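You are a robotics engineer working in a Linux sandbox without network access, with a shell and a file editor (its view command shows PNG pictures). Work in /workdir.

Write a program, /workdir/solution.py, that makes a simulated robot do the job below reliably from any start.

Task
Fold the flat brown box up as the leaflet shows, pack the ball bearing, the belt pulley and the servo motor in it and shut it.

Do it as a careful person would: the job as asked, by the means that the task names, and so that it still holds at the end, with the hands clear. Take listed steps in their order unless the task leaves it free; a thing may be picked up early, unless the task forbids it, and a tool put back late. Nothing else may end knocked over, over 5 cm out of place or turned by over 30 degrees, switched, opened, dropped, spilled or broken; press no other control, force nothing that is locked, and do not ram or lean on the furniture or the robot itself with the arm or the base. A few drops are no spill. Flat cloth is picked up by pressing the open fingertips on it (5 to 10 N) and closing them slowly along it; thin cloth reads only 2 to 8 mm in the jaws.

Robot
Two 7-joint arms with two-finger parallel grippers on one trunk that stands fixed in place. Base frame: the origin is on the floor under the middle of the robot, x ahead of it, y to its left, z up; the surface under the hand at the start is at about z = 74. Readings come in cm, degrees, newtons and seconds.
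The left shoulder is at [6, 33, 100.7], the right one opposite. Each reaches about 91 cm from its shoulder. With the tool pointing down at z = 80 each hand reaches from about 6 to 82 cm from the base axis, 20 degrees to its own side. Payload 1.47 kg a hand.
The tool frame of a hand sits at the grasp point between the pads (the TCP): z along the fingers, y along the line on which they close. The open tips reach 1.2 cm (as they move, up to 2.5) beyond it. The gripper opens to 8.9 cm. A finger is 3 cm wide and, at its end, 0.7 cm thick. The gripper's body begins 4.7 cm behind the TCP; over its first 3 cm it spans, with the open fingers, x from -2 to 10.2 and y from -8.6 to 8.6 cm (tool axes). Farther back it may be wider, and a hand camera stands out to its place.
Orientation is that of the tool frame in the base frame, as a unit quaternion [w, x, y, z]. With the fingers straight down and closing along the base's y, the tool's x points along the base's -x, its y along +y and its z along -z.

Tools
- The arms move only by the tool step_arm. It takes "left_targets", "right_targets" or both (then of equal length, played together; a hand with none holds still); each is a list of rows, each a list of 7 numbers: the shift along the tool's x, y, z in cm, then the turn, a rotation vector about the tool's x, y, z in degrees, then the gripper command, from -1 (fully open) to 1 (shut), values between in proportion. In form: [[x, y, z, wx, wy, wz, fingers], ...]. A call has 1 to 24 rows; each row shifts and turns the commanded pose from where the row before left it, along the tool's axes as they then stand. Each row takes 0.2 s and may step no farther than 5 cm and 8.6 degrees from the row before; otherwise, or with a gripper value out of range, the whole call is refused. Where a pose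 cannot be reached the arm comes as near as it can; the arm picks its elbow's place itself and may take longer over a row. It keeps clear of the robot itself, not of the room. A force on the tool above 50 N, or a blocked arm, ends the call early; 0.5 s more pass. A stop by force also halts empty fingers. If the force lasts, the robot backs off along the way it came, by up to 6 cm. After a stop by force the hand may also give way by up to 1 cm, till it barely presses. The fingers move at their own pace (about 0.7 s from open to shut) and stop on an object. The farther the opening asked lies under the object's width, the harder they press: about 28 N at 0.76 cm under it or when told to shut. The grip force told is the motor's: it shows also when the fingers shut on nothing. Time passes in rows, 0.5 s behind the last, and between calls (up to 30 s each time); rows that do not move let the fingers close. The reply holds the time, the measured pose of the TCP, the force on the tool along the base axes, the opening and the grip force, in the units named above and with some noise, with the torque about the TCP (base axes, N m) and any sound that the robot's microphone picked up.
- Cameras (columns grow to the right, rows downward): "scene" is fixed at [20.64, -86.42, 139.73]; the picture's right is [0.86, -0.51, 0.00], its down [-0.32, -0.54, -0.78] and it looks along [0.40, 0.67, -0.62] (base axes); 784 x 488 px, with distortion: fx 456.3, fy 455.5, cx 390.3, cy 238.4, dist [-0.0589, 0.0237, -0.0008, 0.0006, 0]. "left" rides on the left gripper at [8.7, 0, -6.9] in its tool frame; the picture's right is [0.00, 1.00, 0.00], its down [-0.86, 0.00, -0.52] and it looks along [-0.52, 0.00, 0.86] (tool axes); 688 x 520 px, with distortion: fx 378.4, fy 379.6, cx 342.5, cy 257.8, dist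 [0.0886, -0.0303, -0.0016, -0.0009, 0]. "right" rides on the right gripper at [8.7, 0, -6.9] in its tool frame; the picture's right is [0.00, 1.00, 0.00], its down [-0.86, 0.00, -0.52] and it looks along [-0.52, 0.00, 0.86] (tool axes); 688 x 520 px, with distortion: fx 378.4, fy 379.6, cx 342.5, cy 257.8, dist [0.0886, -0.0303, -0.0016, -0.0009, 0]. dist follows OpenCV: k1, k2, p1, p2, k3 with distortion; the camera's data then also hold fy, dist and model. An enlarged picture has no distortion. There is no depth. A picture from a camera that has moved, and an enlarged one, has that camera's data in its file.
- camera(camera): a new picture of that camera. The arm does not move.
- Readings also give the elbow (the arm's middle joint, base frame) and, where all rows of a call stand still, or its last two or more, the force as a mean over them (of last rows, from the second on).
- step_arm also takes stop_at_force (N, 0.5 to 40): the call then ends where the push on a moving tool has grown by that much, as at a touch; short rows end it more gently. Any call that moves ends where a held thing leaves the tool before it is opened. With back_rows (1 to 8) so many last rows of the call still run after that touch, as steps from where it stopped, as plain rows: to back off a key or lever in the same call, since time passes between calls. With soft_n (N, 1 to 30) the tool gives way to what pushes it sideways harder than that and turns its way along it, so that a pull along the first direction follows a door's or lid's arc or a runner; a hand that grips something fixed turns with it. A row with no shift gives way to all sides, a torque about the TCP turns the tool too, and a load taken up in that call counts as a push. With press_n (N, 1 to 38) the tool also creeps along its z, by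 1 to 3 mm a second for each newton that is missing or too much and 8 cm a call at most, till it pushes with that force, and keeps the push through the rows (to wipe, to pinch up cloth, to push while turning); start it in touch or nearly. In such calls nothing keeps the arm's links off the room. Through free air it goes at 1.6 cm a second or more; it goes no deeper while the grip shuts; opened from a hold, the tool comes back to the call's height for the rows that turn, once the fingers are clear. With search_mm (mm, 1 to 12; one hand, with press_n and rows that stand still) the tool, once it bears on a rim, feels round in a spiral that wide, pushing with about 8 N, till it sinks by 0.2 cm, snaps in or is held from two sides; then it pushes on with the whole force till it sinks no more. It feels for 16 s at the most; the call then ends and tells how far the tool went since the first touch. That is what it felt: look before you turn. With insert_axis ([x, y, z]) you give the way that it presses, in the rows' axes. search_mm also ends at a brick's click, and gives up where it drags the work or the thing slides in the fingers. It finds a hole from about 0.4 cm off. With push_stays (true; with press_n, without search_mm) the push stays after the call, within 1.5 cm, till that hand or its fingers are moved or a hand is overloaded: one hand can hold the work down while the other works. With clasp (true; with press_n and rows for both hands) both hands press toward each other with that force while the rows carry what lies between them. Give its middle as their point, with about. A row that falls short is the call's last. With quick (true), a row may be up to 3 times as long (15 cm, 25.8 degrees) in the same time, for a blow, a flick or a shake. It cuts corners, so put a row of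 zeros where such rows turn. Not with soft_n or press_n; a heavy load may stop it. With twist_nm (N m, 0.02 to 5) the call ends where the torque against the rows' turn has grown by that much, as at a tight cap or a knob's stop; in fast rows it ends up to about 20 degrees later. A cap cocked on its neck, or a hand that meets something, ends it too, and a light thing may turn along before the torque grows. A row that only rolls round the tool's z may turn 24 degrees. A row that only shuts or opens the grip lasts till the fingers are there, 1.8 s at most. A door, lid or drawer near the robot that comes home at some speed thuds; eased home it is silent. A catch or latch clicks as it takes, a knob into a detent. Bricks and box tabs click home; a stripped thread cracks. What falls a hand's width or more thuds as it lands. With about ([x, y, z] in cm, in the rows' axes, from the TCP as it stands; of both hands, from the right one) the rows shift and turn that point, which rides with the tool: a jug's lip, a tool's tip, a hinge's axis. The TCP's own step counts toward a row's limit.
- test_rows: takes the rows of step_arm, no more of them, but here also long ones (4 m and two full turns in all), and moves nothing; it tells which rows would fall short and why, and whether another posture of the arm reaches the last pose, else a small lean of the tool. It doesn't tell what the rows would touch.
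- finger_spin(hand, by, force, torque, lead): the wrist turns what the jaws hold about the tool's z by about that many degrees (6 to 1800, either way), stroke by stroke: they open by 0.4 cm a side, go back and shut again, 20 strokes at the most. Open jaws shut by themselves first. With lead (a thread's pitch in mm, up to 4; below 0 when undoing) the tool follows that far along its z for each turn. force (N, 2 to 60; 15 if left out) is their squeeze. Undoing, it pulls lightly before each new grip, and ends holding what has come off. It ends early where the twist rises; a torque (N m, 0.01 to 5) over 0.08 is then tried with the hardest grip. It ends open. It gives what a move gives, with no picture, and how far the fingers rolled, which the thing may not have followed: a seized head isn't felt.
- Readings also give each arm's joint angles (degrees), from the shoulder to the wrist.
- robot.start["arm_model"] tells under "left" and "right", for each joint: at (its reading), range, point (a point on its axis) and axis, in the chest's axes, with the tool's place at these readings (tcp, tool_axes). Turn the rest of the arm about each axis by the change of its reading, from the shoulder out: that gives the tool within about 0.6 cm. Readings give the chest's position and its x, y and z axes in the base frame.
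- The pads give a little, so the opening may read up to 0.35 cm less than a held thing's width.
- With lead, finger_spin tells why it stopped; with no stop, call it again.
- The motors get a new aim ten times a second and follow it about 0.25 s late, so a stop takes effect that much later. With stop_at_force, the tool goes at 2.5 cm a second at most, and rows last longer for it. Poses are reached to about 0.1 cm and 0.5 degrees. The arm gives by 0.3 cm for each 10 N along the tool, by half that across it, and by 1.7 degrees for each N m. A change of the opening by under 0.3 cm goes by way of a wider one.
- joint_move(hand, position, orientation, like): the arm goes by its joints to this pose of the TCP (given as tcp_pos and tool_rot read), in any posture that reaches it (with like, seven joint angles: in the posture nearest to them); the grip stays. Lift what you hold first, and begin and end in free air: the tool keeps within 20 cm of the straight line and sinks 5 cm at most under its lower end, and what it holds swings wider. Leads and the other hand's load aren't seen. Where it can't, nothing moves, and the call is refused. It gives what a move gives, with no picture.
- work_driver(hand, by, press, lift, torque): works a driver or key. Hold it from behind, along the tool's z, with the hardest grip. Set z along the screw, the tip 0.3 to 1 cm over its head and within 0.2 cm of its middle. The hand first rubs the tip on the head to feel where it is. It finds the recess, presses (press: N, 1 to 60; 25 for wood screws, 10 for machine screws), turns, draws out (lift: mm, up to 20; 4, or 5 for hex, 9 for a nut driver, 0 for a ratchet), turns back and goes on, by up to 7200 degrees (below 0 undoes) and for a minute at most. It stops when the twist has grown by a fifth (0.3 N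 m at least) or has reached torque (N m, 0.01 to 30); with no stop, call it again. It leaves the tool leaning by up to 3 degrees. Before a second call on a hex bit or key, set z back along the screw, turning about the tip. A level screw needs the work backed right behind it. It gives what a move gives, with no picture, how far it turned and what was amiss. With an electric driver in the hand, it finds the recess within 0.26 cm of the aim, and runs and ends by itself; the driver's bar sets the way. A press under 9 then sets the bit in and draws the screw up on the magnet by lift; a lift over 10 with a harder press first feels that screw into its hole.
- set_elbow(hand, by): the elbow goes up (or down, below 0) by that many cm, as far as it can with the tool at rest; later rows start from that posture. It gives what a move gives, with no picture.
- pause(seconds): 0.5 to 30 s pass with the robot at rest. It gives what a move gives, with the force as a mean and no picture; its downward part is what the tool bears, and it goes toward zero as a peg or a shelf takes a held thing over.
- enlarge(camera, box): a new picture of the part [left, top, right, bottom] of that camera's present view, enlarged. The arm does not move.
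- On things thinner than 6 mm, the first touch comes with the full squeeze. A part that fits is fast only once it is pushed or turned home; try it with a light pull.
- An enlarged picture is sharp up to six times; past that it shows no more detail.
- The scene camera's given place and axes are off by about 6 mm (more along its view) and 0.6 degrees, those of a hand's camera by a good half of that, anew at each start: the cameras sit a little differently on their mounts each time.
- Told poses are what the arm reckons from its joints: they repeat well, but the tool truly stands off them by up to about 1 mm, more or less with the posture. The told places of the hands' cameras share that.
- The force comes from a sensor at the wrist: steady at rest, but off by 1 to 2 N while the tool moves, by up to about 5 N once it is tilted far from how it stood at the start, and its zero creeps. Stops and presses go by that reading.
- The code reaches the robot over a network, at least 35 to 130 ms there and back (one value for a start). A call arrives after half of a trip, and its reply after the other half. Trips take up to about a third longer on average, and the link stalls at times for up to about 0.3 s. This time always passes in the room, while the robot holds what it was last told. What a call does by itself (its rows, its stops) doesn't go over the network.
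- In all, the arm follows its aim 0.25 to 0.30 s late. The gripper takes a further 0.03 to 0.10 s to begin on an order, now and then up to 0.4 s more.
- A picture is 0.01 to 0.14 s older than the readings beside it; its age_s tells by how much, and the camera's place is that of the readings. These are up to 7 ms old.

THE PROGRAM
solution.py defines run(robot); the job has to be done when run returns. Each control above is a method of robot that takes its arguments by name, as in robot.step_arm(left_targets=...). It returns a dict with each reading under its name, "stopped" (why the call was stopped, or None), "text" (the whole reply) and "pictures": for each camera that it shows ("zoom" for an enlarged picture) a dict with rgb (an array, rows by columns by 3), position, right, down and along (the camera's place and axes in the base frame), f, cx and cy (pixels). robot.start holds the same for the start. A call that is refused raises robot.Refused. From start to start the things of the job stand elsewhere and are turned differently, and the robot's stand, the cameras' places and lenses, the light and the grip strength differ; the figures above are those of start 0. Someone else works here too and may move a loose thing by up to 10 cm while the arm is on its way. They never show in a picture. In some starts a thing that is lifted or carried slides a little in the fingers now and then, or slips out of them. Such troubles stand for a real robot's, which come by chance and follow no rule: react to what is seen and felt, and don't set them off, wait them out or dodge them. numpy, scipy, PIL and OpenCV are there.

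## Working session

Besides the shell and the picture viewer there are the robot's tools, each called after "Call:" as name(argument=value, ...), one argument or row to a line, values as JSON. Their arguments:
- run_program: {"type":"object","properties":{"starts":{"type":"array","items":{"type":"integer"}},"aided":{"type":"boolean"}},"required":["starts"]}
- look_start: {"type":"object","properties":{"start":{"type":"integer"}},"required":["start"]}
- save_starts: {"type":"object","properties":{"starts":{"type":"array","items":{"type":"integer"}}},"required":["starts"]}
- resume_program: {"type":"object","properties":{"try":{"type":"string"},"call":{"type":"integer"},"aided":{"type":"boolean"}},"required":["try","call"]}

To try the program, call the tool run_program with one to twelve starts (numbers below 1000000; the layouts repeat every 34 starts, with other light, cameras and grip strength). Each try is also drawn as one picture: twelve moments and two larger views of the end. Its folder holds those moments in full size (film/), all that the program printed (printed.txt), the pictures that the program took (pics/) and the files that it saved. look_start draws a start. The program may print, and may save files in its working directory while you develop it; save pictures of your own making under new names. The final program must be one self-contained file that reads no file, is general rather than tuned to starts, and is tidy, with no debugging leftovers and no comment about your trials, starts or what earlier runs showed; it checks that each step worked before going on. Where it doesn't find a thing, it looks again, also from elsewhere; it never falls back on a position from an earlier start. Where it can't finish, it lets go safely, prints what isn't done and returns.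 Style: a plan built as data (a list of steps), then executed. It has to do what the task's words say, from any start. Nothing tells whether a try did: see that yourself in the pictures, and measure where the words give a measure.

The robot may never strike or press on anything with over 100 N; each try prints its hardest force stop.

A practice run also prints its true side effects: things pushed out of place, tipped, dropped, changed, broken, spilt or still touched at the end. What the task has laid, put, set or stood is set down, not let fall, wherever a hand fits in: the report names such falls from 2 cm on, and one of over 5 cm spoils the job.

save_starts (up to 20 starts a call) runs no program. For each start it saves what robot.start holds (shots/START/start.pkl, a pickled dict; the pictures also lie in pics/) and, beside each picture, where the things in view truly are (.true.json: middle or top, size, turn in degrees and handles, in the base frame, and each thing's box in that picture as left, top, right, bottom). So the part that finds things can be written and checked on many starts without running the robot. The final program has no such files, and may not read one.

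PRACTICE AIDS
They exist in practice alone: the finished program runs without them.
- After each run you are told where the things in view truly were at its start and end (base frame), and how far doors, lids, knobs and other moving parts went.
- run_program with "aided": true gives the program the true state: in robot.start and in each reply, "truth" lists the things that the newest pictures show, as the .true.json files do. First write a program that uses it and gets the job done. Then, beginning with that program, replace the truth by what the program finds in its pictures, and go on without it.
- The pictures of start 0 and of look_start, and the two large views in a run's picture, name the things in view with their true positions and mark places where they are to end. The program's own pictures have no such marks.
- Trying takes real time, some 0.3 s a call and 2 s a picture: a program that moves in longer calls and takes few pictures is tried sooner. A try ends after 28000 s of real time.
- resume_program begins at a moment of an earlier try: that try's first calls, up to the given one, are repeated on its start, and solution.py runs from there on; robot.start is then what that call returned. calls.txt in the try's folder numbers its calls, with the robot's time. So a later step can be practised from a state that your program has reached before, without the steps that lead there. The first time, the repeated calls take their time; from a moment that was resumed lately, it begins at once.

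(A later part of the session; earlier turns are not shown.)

Call:
run_program(
  starts=[129,130,131,132,133,134,135,102,104,107,146],
  aided=true,
)

```text
start 129: the program ran to its end; ended at 250 s after 110 calls; force stops 0; side effects: none; picture: runs/084_start129/film.png
truly, at the start (base frame, cm): flat brown box middle [51.0, -12.5, 74.1], turned -176.0 degrees; ball bearing middle [63.2, 18.7, 74.9], turned 99.0 degrees; flat brown box inside top [51.0, -12.7, 74.3], turned -176.0 degrees; belt pulley middle [65.4, 27.9, 74.9], turned -109.0 degrees; servo motor middle [44.2, 19.4, 74.9], turned -26.0 degrees; flat brown box right side middle [38.2, -13.5, 74.1], turned to -0.0 degrees (shut 90.0, open 0.0); flat brown box right front ear middle [37.4, -2.3, 74.1], turned to -0.0 degrees (shut 90.0, open 0.0); flat brown box front wall middle [50.1, -1.2, 74.1], turned to -0.0 degrees (shut 90.0, open 0.0); flat brown box right back ear middle [39.1, -24.7, 74.1], turned to 0.0 degrees (shut 90.0, open 0.0); flat brown box wall top middle [49.9, 1.8, 74.1], turned to -0.0 degrees (shut 90.0, open 0.0); flat brown box inner wall middle [49.7, 4.7, 74.1], turned to -0.0 degrees (shut 90.0, open 0.0); flat brown box back wall middle [51.9, -23.8, 74.1], turned to -0.0 degrees (shut 90.0, open 0.0); flat brown box left side middle [63.8, -11.5, 74.1], turned to 0.0 degrees (shut 90.0, open 0.0); flat brown box left front ear middle [62.9, -0.3, 74.1], turned to -0.0 degrees (shut 90.0, open 0.0); flat brown box right lid wing middle [41.0, -35.8, 74.1], turned to 0.0 degrees (shut 90.0, open 0.0); flat brown box lid middle [52.7, -34.6, 74.1], turned to 0.0 degrees (shut 90.0, open 0.0)
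truly, at the end (base frame, cm): flat brown box middle [50.8, -15.7, 74.1], turned -180.0 degrees; ball bearing middle [63.2, 18.7, 74.9], turned 99.0 degrees; flat brown box inside top [50.8, -15.9, 74.3], turned -180.0 degrees; belt pulley middle [65.4, 27.9, 74.9], turned -109.0 degrees; servo motor middle [44.2, 19.4, 74.9], turned -26.0 degrees; flat brown box inner wall middle [50.7, 1.5, 74.2], turned to -0.0 degrees (shut 90.0, open 0.0); flat brown box right back ear middle [39.7, -27.0, 76.6], turned to -6.8 degrees (shut 90.0, open 0.0); flat brown box lid middle [50.9, -37.8, 74.1], turned to -0.0 degrees (shut 90.0, open 0.0); flat brown box right lid wing middle [39.2, -38.2, 74.2], turned to 0.0 degrees (shut 90.0, open 0.0); flat brown box wall top middle [50.7, -1.4, 74.2], turned to -0.0 degrees (shut 90.0, open 0.0); flat brown box back wall middle [50.9, -27.0, 74.1], turned to 0.0 degrees (shut 90.0, open 0.0); flat brown box lid flap middle [51.0, -48.2, 74.2], turned to 0.0 degrees (shut 90.0, open 0.0); flat brown box right front ear middle [39.5, -4.5, 76.6], turned to -6.8 degrees (shut 90.0, open 0.0); flat brown box left lid wing middle [62.7, -38.1, 74.2], turned to 0.0 degrees (shut 90.0, open 0.0); flat brown box front wall middle [50.7, -4.4, 74.2], turned to 0.1 degrees (shut 90.0, open 0.0); flat brown box right side middle [39.9, -15.8, 76.7], turned to 74.5 degrees (shut 90.0, open 0.0)
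truly, parts that move: flat brown box right side turns from 90 (shut) to 0 (open) degrees: -0 at the start, -0 to 144.6 on the way, 74.5 at the end; flat brown box right front ear turns from 90 (shut) to 0 (open) degrees: -0 at the start, -21.2 to -0 on the way, -6.8 at the end; flat brown box front wall turns from 90 (shut) to 0 (open) degrees: -0 at the start, -0 to 0.1 on the way, 0.1 at the end; flat brown box right back ear turns from 90 (shut) to 0 (open) degrees: 0 at the start, -21.1 to 0.1 on the way, -6.8 at the end; flat brown box wall top turns from 90 (shut) to 0 (open) degrees: -0 at the start, -0 to -0 on the way, -0 at the end; flat brown box inner wall turns from 90 (shut) to 0 (open) degrees: -0 at the start, -0 to -0 on the way, -0 at the end; flat brown box back wall turns from 90 (shut) to 0 (open) degrees: -0 at the start, -0 to 0.1 on the way, 0 at the end; flat brown box left side turns from 90 (shut) to 0 (open) degrees: 0 at the start, 0 to 0.1 on the way, 0.1 at the end

start 130: the program ran to its end; ended at 893 s after 411 calls; force stops 0; side effects: none; picture: runs/084_start130/film.png
truly, at the start (base frame, cm): flat brown box middle [47.3, -15.9, 74.1], turned 170.0 degrees; ball bearing middle [48.2, 11.5, 74.9], turned -48.0 degrees; flat brown box inside top [47.3, -16.1, 74.3], turned 170.0 degrees; belt pulley middle [54.2, 18.7, 74.9], turned 175.0 degrees; servo motor middle [39.6, 19.3, 74.9], turned 148.0 degrees; flat brown box right side middle [34.7, -13.7, 74.1], turned to 0.0 degrees (shut 90.0, open 0.0); flat brown box back wall middle [45.3, -27.1, 74.1], turned to -0.0 degrees (shut 90.0, open 0.0); flat brown box front wall middle [49.3, -4.8, 74.1], turned to -0.0 degrees (shut 90.0, open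 0.0); flat brown box right back ear middle [32.7, -24.8, 74.1], turned to 0.0 degrees (shut 90.0, open 0.0); flat brown box right front ear middle [36.6, -2.6, 74.1], turned to -0.0 degrees (shut 90.0, open 0.0); flat brown box wall top middle [49.8, -1.8, 74.1], turned to -0.0 degrees (shut 90.0, open 0.0); flat brown box left side middle [59.9, -18.2, 74.1], turned to 0.0 degrees (shut 90.0, open 0.0); flat brown box inner wall middle [50.3, 1.1, 74.1], turned to -0.0 degrees (shut 90.0, open 0.0); flat brown box left back ear middle [58.0, -29.2, 74.1], turned to 0.0 degrees (shut 90.0, open 0.0); flat brown box left front ear middle [61.9, -7.1, 74.1], turned to -0.0 degrees (shut 90.0, open 0.0); flat brown box lid middle [43.5, -37.7, 74.1], turned to 0.0 degrees (shut 90.0, open 0.0)
truly, at the end (base frame, cm): flat brown box middle [51.5, -6.0, 74.1], turned 179.0 degrees; servo motor middle [56.6, -5.0, 75.2], turned 179.0 degrees; flat brown box wall top middle [51.6, 2.3, 79.5], turned to 81.1 degrees (shut 90.0, open 0.0); flat brown box front wall middle [51.6, 2.7, 76.8], turned to 89.5 degrees (shut 90.0, open 0.0); flat brown box inner wall middle [51.6, 2.0, 76.9], turned to 98.1 degrees (shut 90.0, open 0.0); flat brown box lid flap middle [51.6, 1.6, 77.0], turned to 89.4 degrees (shut 90.0, open 0.0); flat brown box back wall middle [51.4, -14.7, 76.8], turned to 90.1 degrees (shut 90.0, open 0.0); flat brown box lid middle [51.5, -6.5, 79.3], turned to 90.9 degrees (shut 90.0, open 0.0); flat brown box right lid wing middle [41.9, -6.0, 77.2], turned to 92.7 degrees (shut 90.0, open 0.0); flat brown box right side middle [41.3, -5.8, 76.8], turned to 89.3 degrees (shut 90.0, open 0.0); flat brown box left lid wing middle [61.1, -6.4, 77.2],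 turned to 91.8 degrees (shut 90.0, open 0.0); flat brown box left side middle [61.7, -6.2, 76.8], turned to 89.3 degrees (shut 90.0, open 0.0)
truly, parts that move: flat brown box right side turns from 90 (shut) to 0 (open) degrees: 0 at the start, 0 to 146.6 on the way, 89.3 at the end; flat brown box back wall turns from 90 (shut) to 0 (open) degrees: -0 at the start, -1.7 to 90.5 on the way, 90.1 at the end; flat brown box front wall turns from 90 (shut) to 0 (open) degrees: -0 at the start, -0.4 to 92.1 on the way, 89.5 at the end; flat brown box right back ear turns from 90 (shut) to 0 (open) degrees: 0 at the start, -26.5 to 151.3 on the way, 89.7 at the end; flat brown box right front ear turns from 90 (shut) to 0 (open) degrees: -0 at the start, -26.5 to 152 on the way, 89.6 at the end; flat brown box wall top turns from 90 (shut) to 0 (open) degrees: -0 at the start, -0 to 97.9 on the way, 81.1 at the end; flat brown box left side turns from 90 (shut) to 0 (open) degrees: 0 at the start, 0 to 139.9 on the way, 89.3 at the end; flat brown box inner wall turns from 90 (shut) to 0 (open) degrees: -0 at the start, -0 to 109 on the way, 98.1 at the end

start 131: the program ran to its end; ended at 846 s after 376 calls; force stops 0; side effects: none; picture: runs/084_start131/film.png
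truly, at the start (base frame, cm): flat brown box middle [55.5, -12.7, 74.1], turned 158.0 degrees; ball bearing middle [63.2, 16.9, 74.9], turned 20.0 degrees; flat brown box inside top [55.4, -12.9, 74.3], turned 158.0 degrees; belt pulley middle [53.2, 16.3, 74.9], turned 87.0 degrees; servo motor middle [41.7, 16.3, 74.9], turned 170.0 degrees; flat brown box right front ear middle [47.8, 2.5, 74.1], turned to -0.0 degrees (shut 90.0, open 0.0); flat brown box right side middle [43.6, -7.9, 74.1], turned to 0.0 degrees (shut 90.0, open 0.0); flat brown box right back ear middle [39.4, -18.4, 74.1], turned to 0.0 degrees (shut 90.0, open 0.0); flat brown box back wall middle [51.3, -23.2, 74.1], turned to -0.0 degrees (shut 90.0, open 0.0); flat brown box inner wall middle [62.0, 3.3, 74.1], turned to -0.0 degrees (shut 90.0, open 0.0); flat brown box front wall middle [59.7, -2.2, 74.1], turned to -0.0 degrees (shut 90.0, open 0.0); flat brown box right lid wing middle [36.2, -29.2, 74.1], turned to 0.0 degrees (shut 90.0, open 0.0); flat brown box wall top middle [60.9, 0.6, 74.1], turned to -0.0 degrees (shut 90.0, open 0.0); flat brown box lid middle [47.2, -33.2, 74.1], turned to 0.0 degrees (shut 90.0, open 0.0); flat brown box left side middle [67.4, -17.5, 74.1], turned to 0.0 degrees (shut 90.0, open 0.0); flat brown box left back ear middle [63.2, -27.9, 74.1], turned to 0.0 degrees (shut 90.0, open 0.0)
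truly, at the end (base frame, cm): flat brown box middle [51.3, -6.2, 74.1], turned 179.0 degrees; ball bearing middle [45.6, -4.9, 75.2], turned 35.0 degrees; servo motor middle [56.9, -5.1, 75.2], turned 180.0 degrees; flat brown box wall top middle [51.4, 2.2, 79.5], turned to 80.6 degrees (shut 90.0, open 0.0); flat brown box right front ear middle [44.2, 2.2, 76.8], turned to 89.6 degrees (shut 90.0, open 0.0); flat brown box front wall middle [51.4, 2.5, 76.8], turned to 89.5 degrees (shut 90.0, open 0.0); flat brown box inner wall middle [51.4, 1.8, 77.0], turned to 98.6 degrees (shut 90.0, open 0.0); flat brown box lid flap middle [51.4, 1.4, 76.9], turned to 89.4 degrees (shut 90.0, open 0.0); flat brown box back wall middle [51.2, -14.8, 76.8], turned to 90.1 degrees (shut 90.0, open 0.0); flat brown box lid middle [51.3, -6.7, 79.3], turned to 90.9 degrees (shut 90.0, open 0.0); flat brown box right lid wing middle [41.7, -6.3, 77.2], turned to 93.1 degrees (shut 90.0, open 0.0); flat brown box right side middle [41.1, -6.1, 76.8], turned to 89.3 degrees (shut 90.0, open 0.0); flat brown box left lid wing middle [61.0, -6.5, 77.2], turned to 91.3 degrees (shut 90.0, open 0.0); flat brown box left side middle [61.5, -6.3, 76.8], turned to 89.3 degrees (shut 90.0, open 0.0)
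truly, parts that move: flat brown box right front ear turns from 90 (shut) to 0 (open) degrees: -0 at the start, -23.4 to 151.8 on the way, 89.6 at the end; flat brown box right side turns from 90 (shut) to 0 (open) degrees: 0 at the start, 0 to 145.5 on the way, 89.3 at the end; flat brown box right back ear turns from 90 (shut) to 0 (open) degrees: 0 at the start, -23.4 to 152.1 on the way, 89.7 at the end; flat brown box back wall turns from 90 (shut) to 0 (open) degrees: -0 at the start, -1.8 to 90.5 on the way, 90.1 at the end; flat brown box inner wall turns from 90 (shut) to 0 (open) degrees: -0 at the start, -0 to 108.3 on the way, 98.6 at the end; flat brown box front wall turns from 90 (shut) to 0 (open) degrees: -0 at the start, -0 to 93.6 on the way, 89.5 at the end; flat brown box right lid wing turns from 90 (shut) to 0 (open) degrees: 0 at the start, 0 to 172 on the way, 93.1 at the end; flat brown box wall top turns from 90 (shut) to 0 (open) degrees: -0 at the start, -0 to 98.2 on the way, 80.6 at the end

start 132: the program ran to its end; ended at 879 s after 396 calls; force stops 0; side effects: none; picture: runs/084_start132/film.png
truly, at the start (base frame, cm): flat brown box middle [59.0, -8.6, 74.1], turned 152.0 degrees; ball bearing middle [50.7, 26.8, 74.9], turned 87.0 degrees; flat brown box inside top [58.9, -8.8, 74.3], turned 152.0 degrees; belt pulley middle [64.0, 18.9, 74.9], turned 65.0 degrees; servo motor middle [74.2, 10.8, 74.9], turned -25.0 degrees; flat brown box right front ear middle [52.9, 7.3, 74.1], turned to -0.0 degrees (shut 90.0, open 0.0); flat brown box right back ear middle [42.4, -12.6, 74.1], turned to 0.0 degrees (shut 90.0, open 0.0); flat brown box right lid wing middle [38.1, -23.0, 74.1], turned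 to 0.0 degrees (shut 90.0, open 0.0); flat brown box right side middle [47.6, -2.6, 74.1], turned to 0.0 degrees (shut 90.0, open 0.0); flat brown box back wall middle [53.7, -18.6, 74.1], turned to -0.0 degrees (shut 90.0, open 0.0); flat brown box lid middle [48.7, -28.2, 74.1], turned to 0.0 degrees (shut 90.0, open 0.0); flat brown box wall top middle [65.6, 4.1, 74.1], turned to -0.0 degrees (shut 90.0, open 0.0); flat brown box inner wall middle [67.0, 6.7, 74.1], turned to -0.0 degrees (shut 90.0, open 0.0); flat brown box front wall middle [64.3, 1.4, 74.1], turned to -0.0 degrees (shut 90.0, open 0.0); flat brown box lid flap middle [43.9, -37.3, 74.1], turned to 0.0 degrees (shut 90.0, open 0.0)
truly, at the end (base frame, cm): servo motor middle [56.9, -4.9, 75.2], turned 0.0 degrees; flat brown box wall top middle [51.4, 2.2, 79.5], turned to 80.8 degrees (shut 90.0, open 0.0); flat brown box front wall middle [51.4, 2.5, 76.8], turned to 89.5 degrees (shut 90.0, open 0.0); flat brown box inner wall middle [51.4, 1.8, 77.0], turned to 98.3 degrees (shut 90.0, open 0.0); flat brown box lid flap middle [51.4, 1.5, 77.0], turned to 89.5 degrees (shut 90.0, open 0.0); flat brown box back wall middle [51.3, -14.8, 76.8], turned to 90.0 degrees (shut 90.0, open 0.0); flat brown box lid middle [51.4, -6.7, 79.3], turned to 90.7 degrees (shut 90.0, open 0.0); flat brown box right lid wing middle [41.8, -6.3, 77.3], turned to 92.9 degrees (shut 90.0, open 0.0); flat brown box right side middle [41.2, -6.1, 76.8], turned to 89.3 degrees (shut 90.0, open 0.0); flat brown box left lid wing middle [61.0, -6.4, 77.3], turned to 91.6 degrees (shut 90.0, open 0.0); flat brown box left side middle [61.5, -6.2, 76.8], turned to 89.3 degrees (shut 90.0, open 0.0)
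truly, parts that move: flat brown box right front ear turns from 90 (shut) to 0 (open) degrees: -0 at the start, -22.6 to 151.7 on the way, 89.6 at the end; flat brown box right back ear turns from 90 (shut) to 0 (open) degrees: 0 at the start, -22.6 to 152.2 on the way, 89.6 at the end; flat brown box right lid wing turns from 90 (shut) to 0 (open) degrees: 0 at the start, 0 to 172 on the way, 92.9 at the end; flat brown box right side turns from 90 (shut) to 0 (open) degrees: 0 at the start, 0 to 145.1 on the way, 89.3 at the end; flat brown box back wall turns from 90 (shut) to 0 (open) degrees: -0 at the start, -1.8 to 90.5 on the way, 90 at the end; flat brown box lid turns from 90 (shut) to 0 (open) degrees: 0 at the start, -0.5 to 90.7 on the way, 90.7 at the end; flat brown box wall top turns from 90 (shut) to 0 (open) degrees: -0 at the start, -0 to 98.4 on the way, 80.8 at the end; flat brown box inner wall turns from 90 (shut) to 0 (open) degrees: -0 at the start, -1.4 to 105.8 on the way, 98.3 at the end

start 133: the program ran to its end; ended at 883 s after 395 calls; force stops 0; side effects: none; picture: runs/084_start133/film.png
truly, at the start (base frame, cm): flat brown box middle [60.5, -13.0, 74.1], turned -170.0 degrees; ball bearing middle [49.2, 11.0, 74.9], turned -87.0 degrees; flat brown box inside top [60.5, -13.1, 74.3], turned -170.0 degrees; belt pulley middle [65.5, 12.9, 74.9], turned 169.0 degrees; servo motor middle [66.2, 22.6, 74.9], turned 113.0 degrees; flat brown box right side middle [47.8, -15.1, 74.1], turned to 0.0 degrees (shut 90.0, open 0.0); flat brown box right front ear middle [46.0, -4.0, 74.1], turned to -0.0 degrees (shut 90.0, open 0.0); flat brown box right back ear middle [49.7, -26.2, 74.1], turned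 to 0.0 degrees (shut 90.0, open 0.0); flat brown box inner wall middle [57.6, 4.0, 74.1], turned to -0.0 degrees (shut 90.0, open 0.0); flat brown box front wall middle [58.6, -1.8, 74.1], turned to -0.0 degrees (shut 90.0, open 0.0); flat brown box wall top middle [58.1, 1.1, 74.1], turned to -0.0 degrees (shut 90.0, open 0.0); flat brown box back wall middle [62.3, -24.1, 74.1], turned to -0.0 degrees (shut 90.0, open 0.0); blue plug middle [67.6, 47.6, 74.7], turned -93.0 degrees; flat brown box right lid wing middle [52.6, -37.1, 74.1], turned to 0.0 degrees (shut 90.0, open 0.0); flat brown box left side middle [73.1, -10.8, 74.1], turned to 0.0 degrees (shut 90.0, open 0.0); flat brown box lid middle [64.1, -34.8, 74.1], turned to 0.0 degrees (shut 90.0, open 0.0)
truly, at the end (base frame, cm): flat brown box middle [51.3, -5.9, 74.1], turned 180.0 degrees; servo motor middle [56.3, -4.8, 75.2], turned 89.0 degrees; flat brown box wall top middle [51.3, 2.4, 79.5], turned to 80.5 degrees (shut 90.0, open 0.0); flat brown box front wall middle [51.3, 2.8, 76.8], turned to 89.5 degrees (shut 90.0, open 0.0); flat brown box inner wall middle [51.3, 2.0, 77.0], turned to 98.6 degrees (shut 90.0, open 0.0); flat brown box lid flap middle [51.3, 1.7, 76.9], turned to 89.2 degrees (shut 90.0, open 0.0); flat brown box back wall middle [51.3, -14.6, 76.8], turned to 90.1 degrees (shut 90.0, open 0.0); flat brown box lid middle [51.3, -6.4, 79.3], turned to 91.1 degrees (shut 90.0, open 0.0); flat brown box right lid wing middle [41.7, -6.1, 77.2], turned to 92.7 degrees (shut 90.0, open 0.0); flat brown box right side middle [41.1, -5.9, 76.8], turned to 89.3 degrees (shut 90.0, open 0.0); blue plug middle [67.6, 47.6, 74.7], turned -93.0 degrees; flat brown box left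 lid wing middle [60.9, -6.1, 77.2], turned to 92.0 degrees (shut 90.0, open 0.0); flat brown box left side middle [61.5, -6.0, 76.8], turned to 89.3 degrees (shut 90.0, open 0.0)
truly, parts that move: flat brown box right side turns from 90 (shut) to 0 (open) degrees: 0 at the start, 0 to 145.2 on the way, 89.3 at the end; flat brown box right front ear turns from 90 (shut) to 0 (open) degrees: -0 at the start, -22.7 to 151.6 on the way, 89.6 at the end; flat brown box right back ear turns from 90 (shut) to 0 (open) degrees: 0 at the start, -22.7 to 151.5 on the way, 89.7 at the end; flat brown box inner wall turns from 90 (shut) to 0 (open) degrees: -0 at the start, -0 to 105.6 on the way, 98.6 at the end; flat brown box front wall turns from 90 (shut) to 0 (open) degrees: -0 at the start, -0.4 to 94.5 on the way, 89.5 at the end; flat brown box wall top turns from 90 (shut) to 0 (open) degrees: -0 at the start, -0 to 98.5 on the way, 80.5 at the end; flat brown box back wall turns from 90 (shut) to 0 (open) degrees: -0 at the start, -1.7 to 90.5 on the way, 90.1 at the end; flat brown box right lid wing turns from 90 (shut) to 0 (open) degrees: 0 at the start, -0.6 to 172 on the way, 92.7 at the end

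start 134: the program ran to its end; ended at 903 s after 412 calls; force stops 0; side effects: none; picture: runs/084_start134/film.png
truly, at the start (base frame, cm): flat brown box middle [58.4, -24.6, 74.1], turned -158.0 degrees; ball bearing middle [74.6, 0.8, 74.9], turned -84.0 degrees; flat brown box inside top [58.5, -24.7, 74.3], turned -158.0 degrees; belt pulley middle [56.1, 8.8, 74.9], turned 112.0 degrees; servo motor middle [42.9, 8.2, 74.9], turned 46.0 degrees; flat brown box inner wall middle [51.9, -8.6, 74.1], turned to -0.0 degrees (shut 90.0, open 0.0); flat brown box wall top middle [53.0, -11.3, 74.1], turned to -0.0 degrees (shut 90.0, open 0.0); flat brown box right front ear middle [42.3, -19.0, 74.1], turned to -0.0 degrees (shut 90.0, open 0.0); flat brown box front wall middle [54.2, -14.1, 74.1], turned to -0.0 degrees (shut 90.0, open 0.0); flat brown box right side middle [46.6, -29.4, 74.1], turned to 0.0 degrees (shut 90.0, open 0.0); flat brown box left front ear middle [66.0, -9.3, 74.1], turned to -0.0 degrees (shut 90.0, open 0.0); flat brown box right back ear middle [50.8, -39.8, 74.1], turned to 0.0 degrees (shut 90.0, open 0.0); flat brown box back wall middle [62.7, -35.1, 74.1], turned to -0.0 degrees (shut 90.0, open 0.0); flat brown box left side middle [70.3, -19.7, 74.1], turned to 0.0 degrees (shut 90.0, open 0.0)
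truly, at the end (base frame, cm): flat brown box middle [51.3, -5.9, 74.1], turned 180.0 degrees; ball bearing middle [46.0, -4.8, 75.2], turned -70.0 degrees; servo motor middle [57.0, -4.9, 75.2], turned 89.0 degrees; flat brown box wall top middle [51.4, 2.4, 79.5], turned to 80.7 degrees (shut 90.0, open 0.0); flat brown box front wall middle [51.4, 2.8, 76.8], turned to 89.5 degrees (shut 90.0, open 0.0); flat brown box inner wall middle [51.4, 2.0, 77.0], turned to 98.5 degrees (shut 90.0, open 0.0); flat brown box lid flap middle [51.3, 1.6, 77.0], turned to 86.7 degrees (shut 90.0, open 0.0); flat brown box back wall middle [51.2, -14.7, 76.8], turned to 87.7 degrees (shut 90.0, open 0.0); flat brown box lid middle [51.3, -6.6, 79.3], turned to 93.1 degrees (shut 90.0, open 0.0); blue plug middle [62.6, 47.6, 74.7], turned -93.0 degrees; flat brown box right side middle [41.1, -5.9, 76.8], turned to 89.4 degrees (shut 90.0, open 0.0); flat brown box right lid wing middle [41.7, -6.3, 77.3], turned to 92.3 degrees (shut 90.0, open 0.0); flat brown box left lid wing middle [61.0, -6.4, 77.3], turned to 91.3 degrees (shut 90.0, open 0.0); flat brown box left side middle [61.5, -6.0, 76.8], turned to 89.4 degrees (shut 90.0, open 0.0)
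truly, parts that move: flat brown box inner wall turns from 90 (shut) to 0 (open) degrees: -0 at the start, -0 to 107 on the way, 98.5 at the end; flat brown box wall top turns from 90 (shut) to 0 (open) degrees: -0 at the start, -0 to 98.3 on the way, 80.7 at the end; flat brown box right front ear turns from 90 (shut) to 0 (open) degrees: -0 at the start, -24.1 to 152.1 on the way, 89.6 at the end; flat brown box front wall turns from 90 (shut) to 0 (open) degrees: -0 at the start, -0 to 94.6 on the way, 89.5 at the end; flat brown box right side turns from 90 (shut) to 0 (open) degrees: 0 at the start, 0 to 145.8 on the way, 89.4 at the end; flat brown box left front ear turns from 90 (shut) to 0 (open) degrees: -0 at the start, -8.3 to 151.8 on the way, 89.6 at the end; flat brown box right back ear turns from 90 (shut) to 0 (open) degrees: 0 at the start, -24 to 151.5 on the way, 89.6 at the end; flat brown box back wall turns from 90 (shut) to 0 (open) degrees: -0 at the start, -1.8 to 90.5 on the way, 87.7 at the end

start 135: the program ran to its end; ended at 887 s after 393 calls; force stops 0; side effects: none; picture: runs/084_start135/film.png
truly, at the start (base frame, cm): flat brown box middle [51.9, -5.7, 74.1], turned -178.0 degrees; ball bearing middle [52.3, 27.3, 74.9], turned -26.0 degrees; flat brown box inside top [51.9, -5.9, 74.3], turned -178.0 degrees; belt pulley middle [38.0, 10.6, 74.9], turned 73.0 degrees; servo motor middle [62.3, 21.6, 74.9], turned 162.0 degrees; flat brown box right side middle [39.1, -6.2, 74.1], turned to 0.0 degrees (shut 90.0, open 0.0); flat brown box right back ear middle [39.4, -17.4, 74.1], turned to 0.0 degrees (shut 90.0, open 0.0); flat brown box back wall middle [52.2, -17.1, 74.1], turned to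 -0.0 degrees (shut 90.0, open 0.0); flat brown box right front ear middle [38.7, 5.1, 74.1], turned to -0.0 degrees (shut 90.0, open 0.0); flat brown box right lid wing middle [40.8, -28.6, 74.1], turned to 0.0 degrees (shut 90.0, open 0.0); flat brown box front wall middle [51.5, 5.6, 74.1], turned to -0.0 degrees (shut 90.0, open 0.0); flat brown box lid middle [52.6, -27.9, 74.1], turned to 0.0 degrees (shut 90.0, open 0.0); flat brown box left side middle [64.7, -5.3, 74.1], turned to 0.0 degrees (shut 90.0, open 0.0); flat brown box left back ear middle [65.0, -16.6, 74.1], turned to 0.0 degrees (shut 90.0, open 0.0); flat brown box wall top middle [51.4, 8.6, 74.1], turned to -0.0 degrees (shut 90.0, open 0.0); flat brown box inner wall middle [51.3, 11.5, 74.1], turned to -0.0 degrees (shut 90.0, open 0.0)
truly, at the end (base frame, cm): flat brown box middle [51.5, -6.3, 74.1], turned 179.0 degrees; servo motor middle [57.2, -4.7, 75.2], turned 180.0 degrees; flat brown box wall top middle [51.6, 2.1, 79.5], turned to 80.6 degrees (shut 90.0, open 0.0); flat brown box front wall middle [51.6, 2.4, 76.8], turned to 89.5 degrees (shut 90.0, open 0.0); flat brown box inner wall middle [51.5, 1.7, 77.0], turned to 98.5 degrees (shut 90.0, open 0.0); flat brown box lid flap middle [51.5, 1.4, 77.0], turned to 89.5 degrees (shut 90.0, open 0.0); flat brown box back wall middle [51.4, -14.9, 76.8], turned to 90.1 degrees (shut 90.0, open 0.0); flat brown box lid middle [51.5, -6.8, 79.3], turned to 90.8 degrees (shut 90.0, open 0.0); flat brown box right lid wing middle [41.9, -6.4, 77.3], turned to 93.1 degrees (shut 90.0, open 0.0); flat brown box right side middle [41.3, -6.2, 76.8], turned to 89.3 degrees (shut 90.0, open 0.0); flat brown box left lid wing middle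 [61.1, -6.6, 77.3], turned to 92.3 degrees (shut 90.0, open 0.0); flat brown box left side middle [61.6, -6.4, 76.8], turned to 89.3 degrees (shut 90.0, open 0.0)
truly, parts that move: flat brown box right side turns from 90 (shut) to 0 (open) degrees: 0 at the start, 0 to 145.8 on the way, 89.3 at the end; flat brown box right back ear turns from 90 (shut) to 0 (open) degrees: 0 at the start, -24.3 to 152.3 on the way, 89.7 at the end; flat brown box back wall turns from 90 (shut) to 0 (open) degrees: -0 at the start, -1.8 to 90.5 on the way, 90.1 at the end; flat brown box right front ear turns from 90 (shut) to 0 (open) degrees: -0 at the start, -24.4 to 151.1 on the way, 89.6 at the end; flat brown box right lid wing turns from 90 (shut) to 0 (open) degrees: 0 at the start, 0 to 172 on the way, 93.1 at the end; flat brown box front wall turns from 90 (shut) to 0 (open) degrees: -0 at the start, -0 to 93.4 on the way, 89.5 at the end; flat brown box lid turns from 90 (shut) to 0 (open) degrees: 0 at the start, -0.5 to 90.8 on the way, 90.8 at the end; flat brown box left side turns from 90 (shut) to 0 (open) degrees: 0 at the start, 0 to 139.4 on the way, 89.3 at the end

start 102: the program ran to its end; ended at 965 s after 433 calls; force stops 0; side effects: none; picture: runs/084_start102/film.png
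truly, at the start (base frame, cm): flat brown box middle [58.8, -23.9, 74.1], turned 151.0 degrees; ball bearing middle [48.9, 8.5, 74.9], turned 164.0 degrees; flat brown box inside top [58.7, -24.0, 74.3], turned 151.0 degrees; belt pulley middle [73.1, -1.6, 74.9], turned -105.0 degrees; servo motor middle [74.2, 17.6, 74.9], turned 165.0 degrees; flat brown box right back ear middle [42.2, -27.4, 74.1], turned to 0.0 degrees (shut 90.0, open 0.0); flat brown box back wall middle [53.3, -33.7, 74.1], turned to -0.0 degrees (shut 90.0, open 0.0); flat brown box right lid wing middle [37.6, -37.7, 74.1], turned to 0.0 degrees (shut 90.0, open 0.0); flat brown box lid middle [48.0, -43.1, 74.1], turned to -0.0 degrees (shut 90.0, open 0.0); flat brown box right side middle [47.7, -17.6, 74.1], turned to 0.0 degrees (shut 90.0, open 0.0); flat brown box lid flap middle [42.9, -52.2, 74.1], turned to 0.0 degrees (shut 90.0, open 0.0); flat brown box left back ear middle [64.5, -40.0, 74.1], turned to 0.0 degrees (shut 90.0, open 0.0); flat brown box left lid wing middle [58.1, -49.2, 74.1], turned to 0.0 degrees (shut 90.0, open 0.0); flat brown box right front ear middle [53.2, -7.8, 74.1], turned to -0.0 degrees (shut 90.0, open 0.0); flat brown box left side middle [70.0, -30.2, 74.1], turned to -0.0 degrees (shut 90.0, open 0.0); flat brown box front wall middle [64.4, -14.0, 74.1], turned to -0.0 degrees (shut 90.0, open 0.0)
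truly, at the end (base frame, cm): flat brown box middle [51.4, -5.9, 74.1], turned 179.0 degrees; servo motor middle [56.8, -4.9, 75.2], turned 180.0 degrees; flat brown box wall top middle [51.5, 2.4, 79.5], turned to 80.8 degrees (shut 90.0, open 0.0); flat brown box front wall middle [51.5, 2.8, 76.8], turned to 89.5 degrees (shut 90.0, open 0.0); flat brown box inner wall middle [51.5, 2.0, 77.0], turned to 98.3 degrees (shut 90.0, open 0.0); flat brown box lid flap middle [51.5, 1.6, 77.0], turned to 86.6 degrees (shut 90.0, open 0.0); flat brown box back wall middle [51.3, -14.7, 76.8], turned to 87.7 degrees (shut 90.0, open 0.0); flat brown box lid middle [51.4, -6.6, 79.3], turned to 93.2 degrees (shut 90.0, open 0.0); flat brown box right side middle [41.3, -5.8, 76.8], turned to 89.4 degrees (shut 90.0, open 0.0); flat brown box right lid wing middle [41.8, -6.2, 77.3], turned to 92.8 degrees (shut 90.0, open 0.0); flat brown box left lid wing middle [61.1, -6.4, 77.3], turned to 91.8 degrees (shut 90.0, open 0.0); flat brown box left side middle [61.6, -6.0, 76.8], turned to 89.4 degrees (shut 90.0, open 0.0)
truly, parts that move: flat brown box right back ear turns from 90 (shut) to 0 (open) degrees: 0 at the start, -21.1 to 151.9 on the way, 89.6 at the end; flat brown box back wall turns from 90 (shut) to 0 (open) degrees: -0 at the start, -1.7 to 90.5 on the way, 87.7 at the end; flat brown box right lid wing turns from 90 (shut) to 0 (open) degrees: 0 at the start, -1.3 to 172 on the way, 92.8 at the end; flat brown box lid turns from 90 (shut) to 0 (open) degrees: -0 at the start, -0.5 to 93.2 on the way, 93.2 at the end; flat brown box right side turns from 90 (shut) to 0 (open) degrees: 0 at the start, 0 to 144.5 on the way, 89.4 at the end; flat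 brown box lid flap turns from 90 (shut) to 0 (open) degrees: 0 at the start, 0 to 109.8 on the way, 86.6 at the end; flat brown box left back ear turns from 90 (shut) to 0 (open) degrees: 0 at the start, -10.4 to 151.7 on the way, 89.6 at the end; flat brown box left lid wing turns from 90 (shut) to 0 (open) degrees: 0 at the start, 0 to 172 on the way, 91.8 at the end

start 104: the program ran to its end; ended at 898 s after 412 calls; force stops 0; side effects: none; picture: runs/084_start104/film.png
truly, at the start (base frame, cm): flat brown box middle [52.3, -8.1, 74.1], turned 173.0 degrees; ball bearing middle [73.5, 21.7, 74.9], turned -151.0 degrees; flat brown box inside top [52.3, -8.3, 74.3], turned 173.0 degrees; belt pulley middle [72.2, 6.5, 74.9], turned 48.0 degrees; servo motor middle [64.5, 23.9, 74.9], turned 36.0 degrees; flat brown box inner wall middle [54.5, 9.0, 74.1], turned to -0.0 degrees (shut 90.0, open 0.0); flat brown box right back ear middle [38.2, -17.7, 74.1], turned to 0.0 degrees (shut 90.0, open 0.0); flat brown box wall top middle [54.1, 6.1, 74.1], turned to -0.0 degrees (shut 90.0, open 0.0); flat brown box back wall middle [50.9, -19.4, 74.1], turned to -0.0 degrees (shut 90.0, open 0.0); flat brown box right front ear middle [41.0, 4.7, 74.1], turned to -0.0 degrees (shut 90.0, open 0.0); flat brown box right side middle [39.6, -6.5, 74.1], turned to 0.0 degrees (shut 90.0, open 0.0); flat brown box right lid wing middle [37.8, -28.9, 74.1], turned to 0.0 degrees (shut 90.0, open 0.0); flat brown box front wall middle [53.8, 3.1, 74.1], turned to -0.0 degrees (shut 90.0, open 0.0); flat brown box lid middle [49.5, -30.1, 74.1], turned to 0.0 degrees (shut 90.0, open 0.0); blue plug middle [57.6, 52.6, 74.7], turned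 -93.0 degrees; flat brown box left back ear middle [63.6, -20.9, 74.1], turned to 0.0 degrees (shut 90.0, open 0.0)
truly, at the end (base frame, cm): flat brown box middle [51.4, -6.2, 74.1], turned 179.0 degrees; servo motor middle [56.8, -5.0, 75.2], turned 90.0 degrees; flat brown box wall top middle [51.6, 2.1, 79.5], turned to 80.4 degrees (shut 90.0, open 0.0); flat brown box front wall middle [51.6, 2.5, 76.8], turned to 89.5 degrees (shut 90.0, open 0.0); flat brown box inner wall middle [51.6, 1.8, 77.0], turned to 98.7 degrees (shut 90.0, open 0.0); flat brown box lid flap middle [51.6, 1.4, 77.0], turned to 89.4 degrees (shut 90.0, open 0.0); flat brown box back wall middle [51.3, -14.9, 76.8], turned to 90.1 degrees (shut 90.0, open 0.0); flat brown box lid middle [51.4, -6.7, 79.3], turned to 90.8 degrees (shut 90.0, open 0.0); blue plug middle [57.6, 52.6, 74.7], turned -93.0 degrees; flat brown box right lid wing middle [41.8, -6.2, 77.3], turned to 92.5 degrees (shut 90.0, open 0.0); flat brown box right side middle [41.3, -6.0, 76.8], turned to 89.3 degrees (shut 90.0, open 0.0); flat brown box left lid wing middle [61.1, -6.6, 77.3], turned to 92.2 degrees (shut 90.0, open 0.0); flat brown box left side middle [61.6, -6.4, 76.8], turned to 89.3 degrees (shut 90.0, open 0.0)
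truly, parts that move: flat brown box inner wall turns from 90 (shut) to 0 (open) degrees: -0 at the start, -0 to 110.3 on the way, 98.7 at the end; flat brown box right back ear turns from 90 (shut) to 0 (open) degrees: 0 at the start, -24.7 to 152.3 on the way, 89.7 at the end; flat brown box wall top turns from 90 (shut) to 0 (open) degrees: -0 at the start, -0 to 98.6 on the way, 80.4 at the end; flat brown box back wall turns from 90 (shut) to 0 (open) degrees: -0 at the start, -1.8 to 90.5 on the way, 90.1 at the end; flat brown box right front ear turns from 90 (shut) to 0 (open) degrees: -0 at the start, -24.7 to 151.2 on the way, 89.6 at the end; flat brown box right side turns from 90 (shut) to 0 (open) degrees: 0 at the start, 0 to 146 on the way, 89.3 at the end; flat brown box right lid wing turns from 90 (shut) to 0 (open) degrees: 0 at the start, 0 to 172 on the way, 92.5 at the end; flat brown box front wall turns from 90 (shut) to 0 (open) degrees: -0 at the start, -0 to 93.1 on the way, 89.5 at the end

start 107: the program ran to its end; ended at 857 s after 377 calls; force stops 0; side effects: none; picture: runs/084_start107/film.png
truly, at the start (base frame, cm): flat brown box middle [49.1, -13.9, 74.1], turned -153.0 degrees; ball bearing middle [47.6, 14.1, 74.9], turned 41.0 degrees; flat brown box inside top [49.2, -14.1, 74.3], turned -153.0 degrees; belt pulley middle [46.4, 21.8, 74.9], turned -112.0 degrees; servo motor middle [70.3, 11.8, 74.9], turned 120.0 degrees; flat brown box right side middle [37.7, -19.7, 74.1], turned to 0.0 degrees (shut 90.0, open 0.0); flat brown box right back ear middle [42.8, -29.8, 74.1], turned to 0.0 degrees (shut 90.0, open 0.0); flat brown box back wall middle [54.2, -24.0, 74.1], turned to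 -0.0 degrees (shut 90.0, open 0.0); flat brown box right front ear middle [32.6, -9.7, 74.1], turned to -0.0 degrees (shut 90.0, open 0.0); flat brown box front wall middle [43.9, -3.8, 74.1], turned to -0.0 degrees (shut 90.0, open 0.0); flat brown box inner wall middle [41.2, 1.5, 74.1], turned to -0.0 degrees (shut 90.0, open 0.0); flat brown box wall top middle [42.6, -1.2, 74.1], turned to -0.0 degrees (shut 90.0, open 0.0); flat brown box left front ear middle [55.4, 1.9, 74.1], turned to -0.0 degrees (shut 90.0, open 0.0); flat brown box right lid wing middle [48.8, -39.3, 74.1], turned to 0.0 degrees (shut 90.0, open 0.0); flat brown box left side middle [60.5, -8.1, 74.1], turned to 0.0 degrees (shut 90.0, open 0.0); flat brown box lid middle [59.1, -33.6, 74.1], turned to 0.0 degrees (shut 90.0, open 0.0)
truly, at the end (base frame, cm): flat brown box middle [51.2, -5.9, 74.1], turned 180.0 degrees; servo motor middle [56.8, -5.0, 75.2], turned 179.0 degrees; flat brown box wall top middle [51.3, 2.4, 79.5], turned to 80.5 degrees (shut 90.0, open 0.0); flat brown box front wall middle [51.3, 2.8, 76.8], turned to 89.5 degrees (shut 90.0, open 0.0); flat brown box inner wall middle [51.3, 2.1, 77.0], turned to 98.6 degrees (shut 90.0, open 0.0); flat brown box lid flap middle [51.3, 1.7, 76.9], turned to 89.3 degrees (shut 90.0, open 0.0); flat brown box left front ear middle [58.5, 2.4, 76.8], turned to 89.6 degrees (shut 90.0, open 0.0); flat brown box back wall middle [51.2, -14.6, 76.8], turned to 90.1 degrees (shut 90.0, open 0.0); flat brown box lid middle [51.2, -6.4, 79.3], turned to 90.9 degrees (shut 90.0, open 0.0); blue plug middle [57.6, 52.6, 74.7], turned -93.0 degrees; flat brown box right lid wing middle [41.6, -6.0, 77.2], turned to 93.0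 degrees (shut 90.0, open 0.0); flat brown box right side middle [41.0, -5.8, 76.8], turned to 89.3 degrees (shut 90.0, open 0.0); flat brown box left lid wing middle [60.9, -6.2, 77.2], turned to 91.8 degrees (shut 90.0, open 0.0); flat brown box left side middle [61.4, -6.0, 76.8], turned to 89.3 degrees (shut 90.0, open 0.0)
truly, parts that move: flat brown box right side turns from 90 (shut) to 0 (open) degrees: 0 at the start, 0 to 146.3 on the way, 89.3 at the end; flat brown box right back ear turns from 90 (shut) to 0 (open) degrees: 0 at the start, -25.3 to 151.6 on the way, 89.7 at the end; flat brown box back wall turns from 90 (shut) to 0 (open) degrees: -0 at the start, -1.7 to 90.5 on the way, 90.1 at the end; flat brown box right front ear turns from 90 (shut) to 0 (open) degrees: -0 at the start, -25.4 to 151.8 on the way, 89.6 at the end; flat brown box front wall turns from 90 (shut) to 0 (open) degrees: -0 at the start, -0 to 93.9 on the way, 89.5 at the end; flat brown box inner wall turns from 90 (shut) to 0 (open) degrees: -0 at the start, -1.2 to 107.9 on the way, 98.6 at the end; flat brown box wall top turns from 90 (shut) to 0 (open) degrees: -0 at the start, -0 to 98.3 on the way, 80.5 at the end; flat brown box left front ear turns from 90 (shut) to 0 (open) degrees: -0 at the start, -8.6 to 152 on the way, 89.6 at the end

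start 146: the program ran to its end; ended at 842 s after 378 calls; force stops 0; side effects: none; picture: runs/084_start146/film.png
truly, at the start (base frame, cm): flat brown box middle [48.0, -6.3, 74.1], turned 165.0 degrees; ball bearing middle [37.7, 19.7, 74.9], turned -92.0 degrees; flat brown box inside top [47.9, -6.5, 74.3], turned 165.0 degrees; belt pulley middle [55.7, 17.9, 74.9], turned -55.0 degrees; servo motor middle [64.8, 21.0, 74.9], turned 146.0 degrees; flat brown box back wall middle [45.0, -17.2, 74.1], turned to -0.0 degrees (shut 90.0, open 0.0); flat brown box right back ear middle [32.7, -13.8, 74.1], turned to 0.0 degrees (shut 90.0, open 0.0); flat brown box right side middle [35.6, -2.9, 74.1], turned to 0.0 degrees (shut 90.0, open 0.0); flat brown box left back ear middle [57.3, -20.6, 74.1], turned to 0.0 degrees (shut 90.0, open 0.0); flat brown box lid middle [42.1, -27.6, 74.1], turned to 0.0 degrees (shut 90.0, open 0.0); flat brown box left side middle [60.3, -9.7, 74.1], turned to 0.0 degrees (shut 90.0, open 0.0); flat brown box front wall middle [51.0, 4.6, 74.1], turned to -0.0 degrees (shut 90.0, open 0.0); flat brown box right lid wing middle [30.7, -24.9, 74.1], turned to 0.0 degrees (shut 90.0, open 0.0); flat brown box left lid wing middle [53.4, -31.1, 74.1], turned to 0.0 degrees (shut 90.0, open 0.0); flat brown box wall top middle [51.8, 7.5, 74.1], turned to -0.0 degrees (shut 90.0, open 0.0); flat brown box right front ear middle [38.6, 7.9, 74.1], turned to -0.0 degrees (shut 90.0, open 0.0)
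truly, at the end (base frame, cm): flat brown box middle [51.3, -6.0, 74.1], turned 179.0 degrees; servo motor middle [57.3, -4.6, 75.2], turned 179.0 degrees; flat brown box wall top middle [51.4, 2.4, 79.5], turned to 81.5 degrees (shut 90.0, open 0.0); flat brown box front wall middle [51.4, 2.7, 76.8], turned to 89.5 degrees (shut 90.0, open 0.0); flat brown box inner wall middle [51.4, 2.0, 76.9], turned to 97.7 degrees (shut 90.0, open 0.0); flat brown box lid flap middle [51.4, 1.6, 77.0], turned to 89.4 degrees (shut 90.0, open 0.0); flat brown box back wall middle [51.2, -14.6, 76.8], turned to 90.1 degrees (shut 90.0, open 0.0); flat brown box lid middle [51.3, -6.5, 79.3], turned to 90.9 degrees (shut 90.0, open 0.0); flat brown box right lid wing middle [41.7, -6.1, 77.3], turned to 92.6 degrees (shut 90.0, open 0.0); flat brown box right side middle [41.1, -5.9, 76.8], turned to 89.3 degrees (shut 90.0, open 0.0); flat brown box left lid wing middle [60.9, -6.3, 77.3], turned to 92.0 degrees (shut 90.0, open 0.0); flat brown box left side middle [61.5, -6.1, 76.8], turned to 89.3 degrees (shut 90.0, open 0.0)
truly, parts that move: flat brown box back wall turns from 90 (shut) to 0 (open) degrees: -0 at the start, -1.7 to 90.5 on the way, 90.1 at the end; flat brown box right back ear turns from 90 (shut) to 0 (open) degrees: 0 at the start, -22.1 to 152.1 on the way, 89.7 at the end; flat brown box right side turns from 90 (shut) to 0 (open) degrees: 0 at the start, 0 to 145 on the way, 89.3 at the end; flat brown box left back ear turns from 90 (shut) to 0 (open) degrees: 0 at the start, -9.1 to 151.9 on the way, 89.7 at the end; flat brown box lid turns from 90 (shut) to 0 (open) degrees: 0 at the start, -0.5 to 90.9 on the way, 90.9 at the end; flat brown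 box left side turns from 90 (shut) to 0 (open) degrees: 0 at the start, 0 to 139.5 on the way, 89.3 at the end; flat brown box front wall turns from 90 (shut) to 0 (open) degrees: -0 at the start, -0 to 93.9 on the way, 89.5 at the end; flat brown box right lid wing turns from 90 (shut) to 0 (open) degrees: 0 at the start, 0 to 172 on the way, 92.6 at the end
```

```bash
cd /workdir && ./sm 084 | grep -v "folded, packed\|END\|worst pose\|\] place\|^\[1\] see\|see . [01]\.[09]. d.*WT=[0-9/]*$" | cut -c1-200; sed -n '/== 5/,$p' runs/084_start129/log.txt | sed 's/  */ /g' | cut -c1-150 | head -60
```

```text
--- 084_start102
[2]   22 touch L[-21.33 30.86 3.33] STOP stopped in row 1 (left hand): the held thing left the tool
[2] Trouble in 'move the parts out of the way': stopped in row 1 (left hand): the held thing left the tool; the commanded pose is now the measured one
[2] see 2 0.99 d[-0.01 0.02] -0.56
[15] see 3 0.99 d[ 0.03 -0.21] 0.13 WT=74/81 LID=89/93
--- 084_start104
[14] Trouble in 'pack the servo motor': the servo motor isn't between the jaws
[14] see 2 1.00 d[-0.22 0.03] 0.57
--- 084_start107
--- 084_start129
[6] Trouble in 'fold up the far side': the right hand met something on its way down
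[6] Trouble in 'fold up the far side': the right hand met something on its way down
[6] see 2 1.00 d[-0.16 -0.05] 0.04
[6] Trouble in 'fold up the far side': the right hand met something on its way down
[6] see 2 0.99 d[-0.19 -0.03] 0.17
[6] Not done: fold up the far side; turn the ears in; lift the front; roll the front wall over the ears and lock it; slide the tray to the left; raise the back wall and fold the lid's wings and flap; 
--- 084_start130
[13] Trouble in 'pack the belt pulley': the belt pulley isn't between the jaws
[15] see 3 0.99 d[-0.06 -0.34] -0.45 WT=92/81 LID=86/91 Wn=70/93
--- 084_start131
--- 084_start132
--- 084_start133
[15] see 3 1.00 d[-0.09 -0.24] -0.65 WT=74/80 LID=87/91
--- 084_start134
[15] see 3 0.95 d[ 0.22 -0.21] -0.61 WT=23/81 LID=90/93
--- 084_start135
--- 084_start146
== 5 slide the blank to the work place 99.2
 47 mv R[-10.40 -2.98 9.94] w4.99 box[0.1 0.1 0.1]1/0 
 48 touch R[-10.34 -3.05 3.46] w4.99 
 49 mv R[-10.32 -2.96 3.54] w0.27/24N box[0.1 -0.0 0.2]-0/0 Sn=87
 50 mv R[-10.72 -6.55 3.53]F[0.9 0.9 2.7] w0.31/25N box[-0.1 -4.3 0.1]-4/0 Sn=86
 51 mv R[-10.29 -2.93 12.64] w4.02 box[0.1 0.0 0.1]0/0 Sn=75
 52 mv R[-10.30 -2.95 16.18] w8.85 
 53 jm R[-3.30 -3.02 35.40] q[22,-24,-1,124,-9,62,24] w8.85 
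 55 jm R[-3.39 -21.02 35.43] q[-7,-28,-1,127,3,61,-9] w8.85 
see 2 1.00 d[-0.16 0.00] -0.11 
== 6 fold up the far side 119.1
 57 mv R[18.00 -0.04 10.08] box[0.2 -0.0 0.1]0/0 
 58 touch R[17.71 0.05 2.99] 
 59 mv L[-1.64 2.60 9.95] 
 60 touch L[-1.58 2.46 1.29] 
 61 touch L[-1.47 2.42 0.39] 
 62 press L[-1.45 2.40 0.27]F[-5.9 0.8 28.0] 
 63 mv R[17.74 0.05 2.98] 
 64 touch R[17.88 0.04 2.41] 
Trouble in 'fold up the far side': the right hand met something on its way down
 65 mv R[17.89 0.01 14.02] 
 66 mv L[-1.58 2.70 11.59] box[0.1 0.4 0.1]0/0 
 67 mv L[-8.40 10.01 17.69] R[8.35 -2.54 20.07] 
 68 mv L[-8.51 10.47 18.85] w8.89 
 69 jm L[-7.03 42.96 24.00] q[10,-17,0,130,0,67,10] w8.89 
 70 mv R[8.37 -2.50 21.17] w8.89 
 71 jm R[-3.36 -3.05 35.45] q[22,-24,-1,124,-8,61,24] w8.89 
 73 jm R[-3.34 -21.05 35.42] q[-7,-28,-1,127,3,61,-9] w8.89 
see 2 1.00 d[-0.16 -0.01] -0.01 
 75 mv R[17.89 -0.16 10.12] box[0.2 0.0 0.1]0/0 
 76 touch R[17.84 0.08 2.87] 
 77 mv L[-1.50 2.65 9.92] 
 78 touch L[-1.66 2.46 1.18] 
 79 touch L[-1.53 2.44 0.39]F[0.2 0.0 1.6] 
 80 press L[-1.52 2.43 0.27]F[-4.6 0.5 27.6] 
 81 mv R[17.80 -0.04 3.03] 
 82 touch R[17.83 0.04 1.72] 
Trouble in 'fold up the far side': the right hand met something on its way down
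 83 mv R[17.83 -0.02 14.00] 
 84 mv L[-1.55 3.03 11.68] box[0.1 0.5 0.1]0/0 Sn=74
 85 mv L[-8.42 10.30 17.71] R[8.36 -2.53 19.94] 
 86 mv L[-8.55 10.71 18.88] w8.89 
 87 jm L[-6.80 42.63 24.02] q[12,-17,-1,130,0,66,11] w8.89 
 88 mv R[8.38 -2.58 21.14] w8.89 
 89 jm R[-3.38 -3.02 35.38] q[22,-24,0,124,-8,61,24] w8.89 
 91 jm R[-3.34 -20.99 35.39] q[-7,-28,-1,127,3,61,-8] w8.89 
see 2 1.00 d[-0.16 -0.05] 0.04 
 93 mv R[17.81 -0.08 10.17] box[0.2 0.1 0.1]-0/0 
 94 touch R[17.71 -0.04 2.89] 
 95 mv L[-1.64 2.59 9.88] 
 96 touch L[-1.53 2.46 1.31] 
 97 touch L[-1.48 2.40 0.40]F[0.1 -0.1 1.6] 
 98 press L[-1.45 2.41 0.28]F[-5.3 0.4 27.8] 
 99 mv R[17.70 -0.04 3.00] 
100 touch R[17.94 0.05 1.29] 
Trouble in 'fold up the far side': the right hand met something on its way down
101 mv R[18.06 0.05 13.88] 
102 mv L[-1.46 2.83 11.79] box[0.1 0.5 0.1]-0/0 
103 mv L[-8.33 10.08 17.77] R[8.47 -2.68 19.68] 
104 mv L[-8.47 10.44 18.99] w8.89 
```

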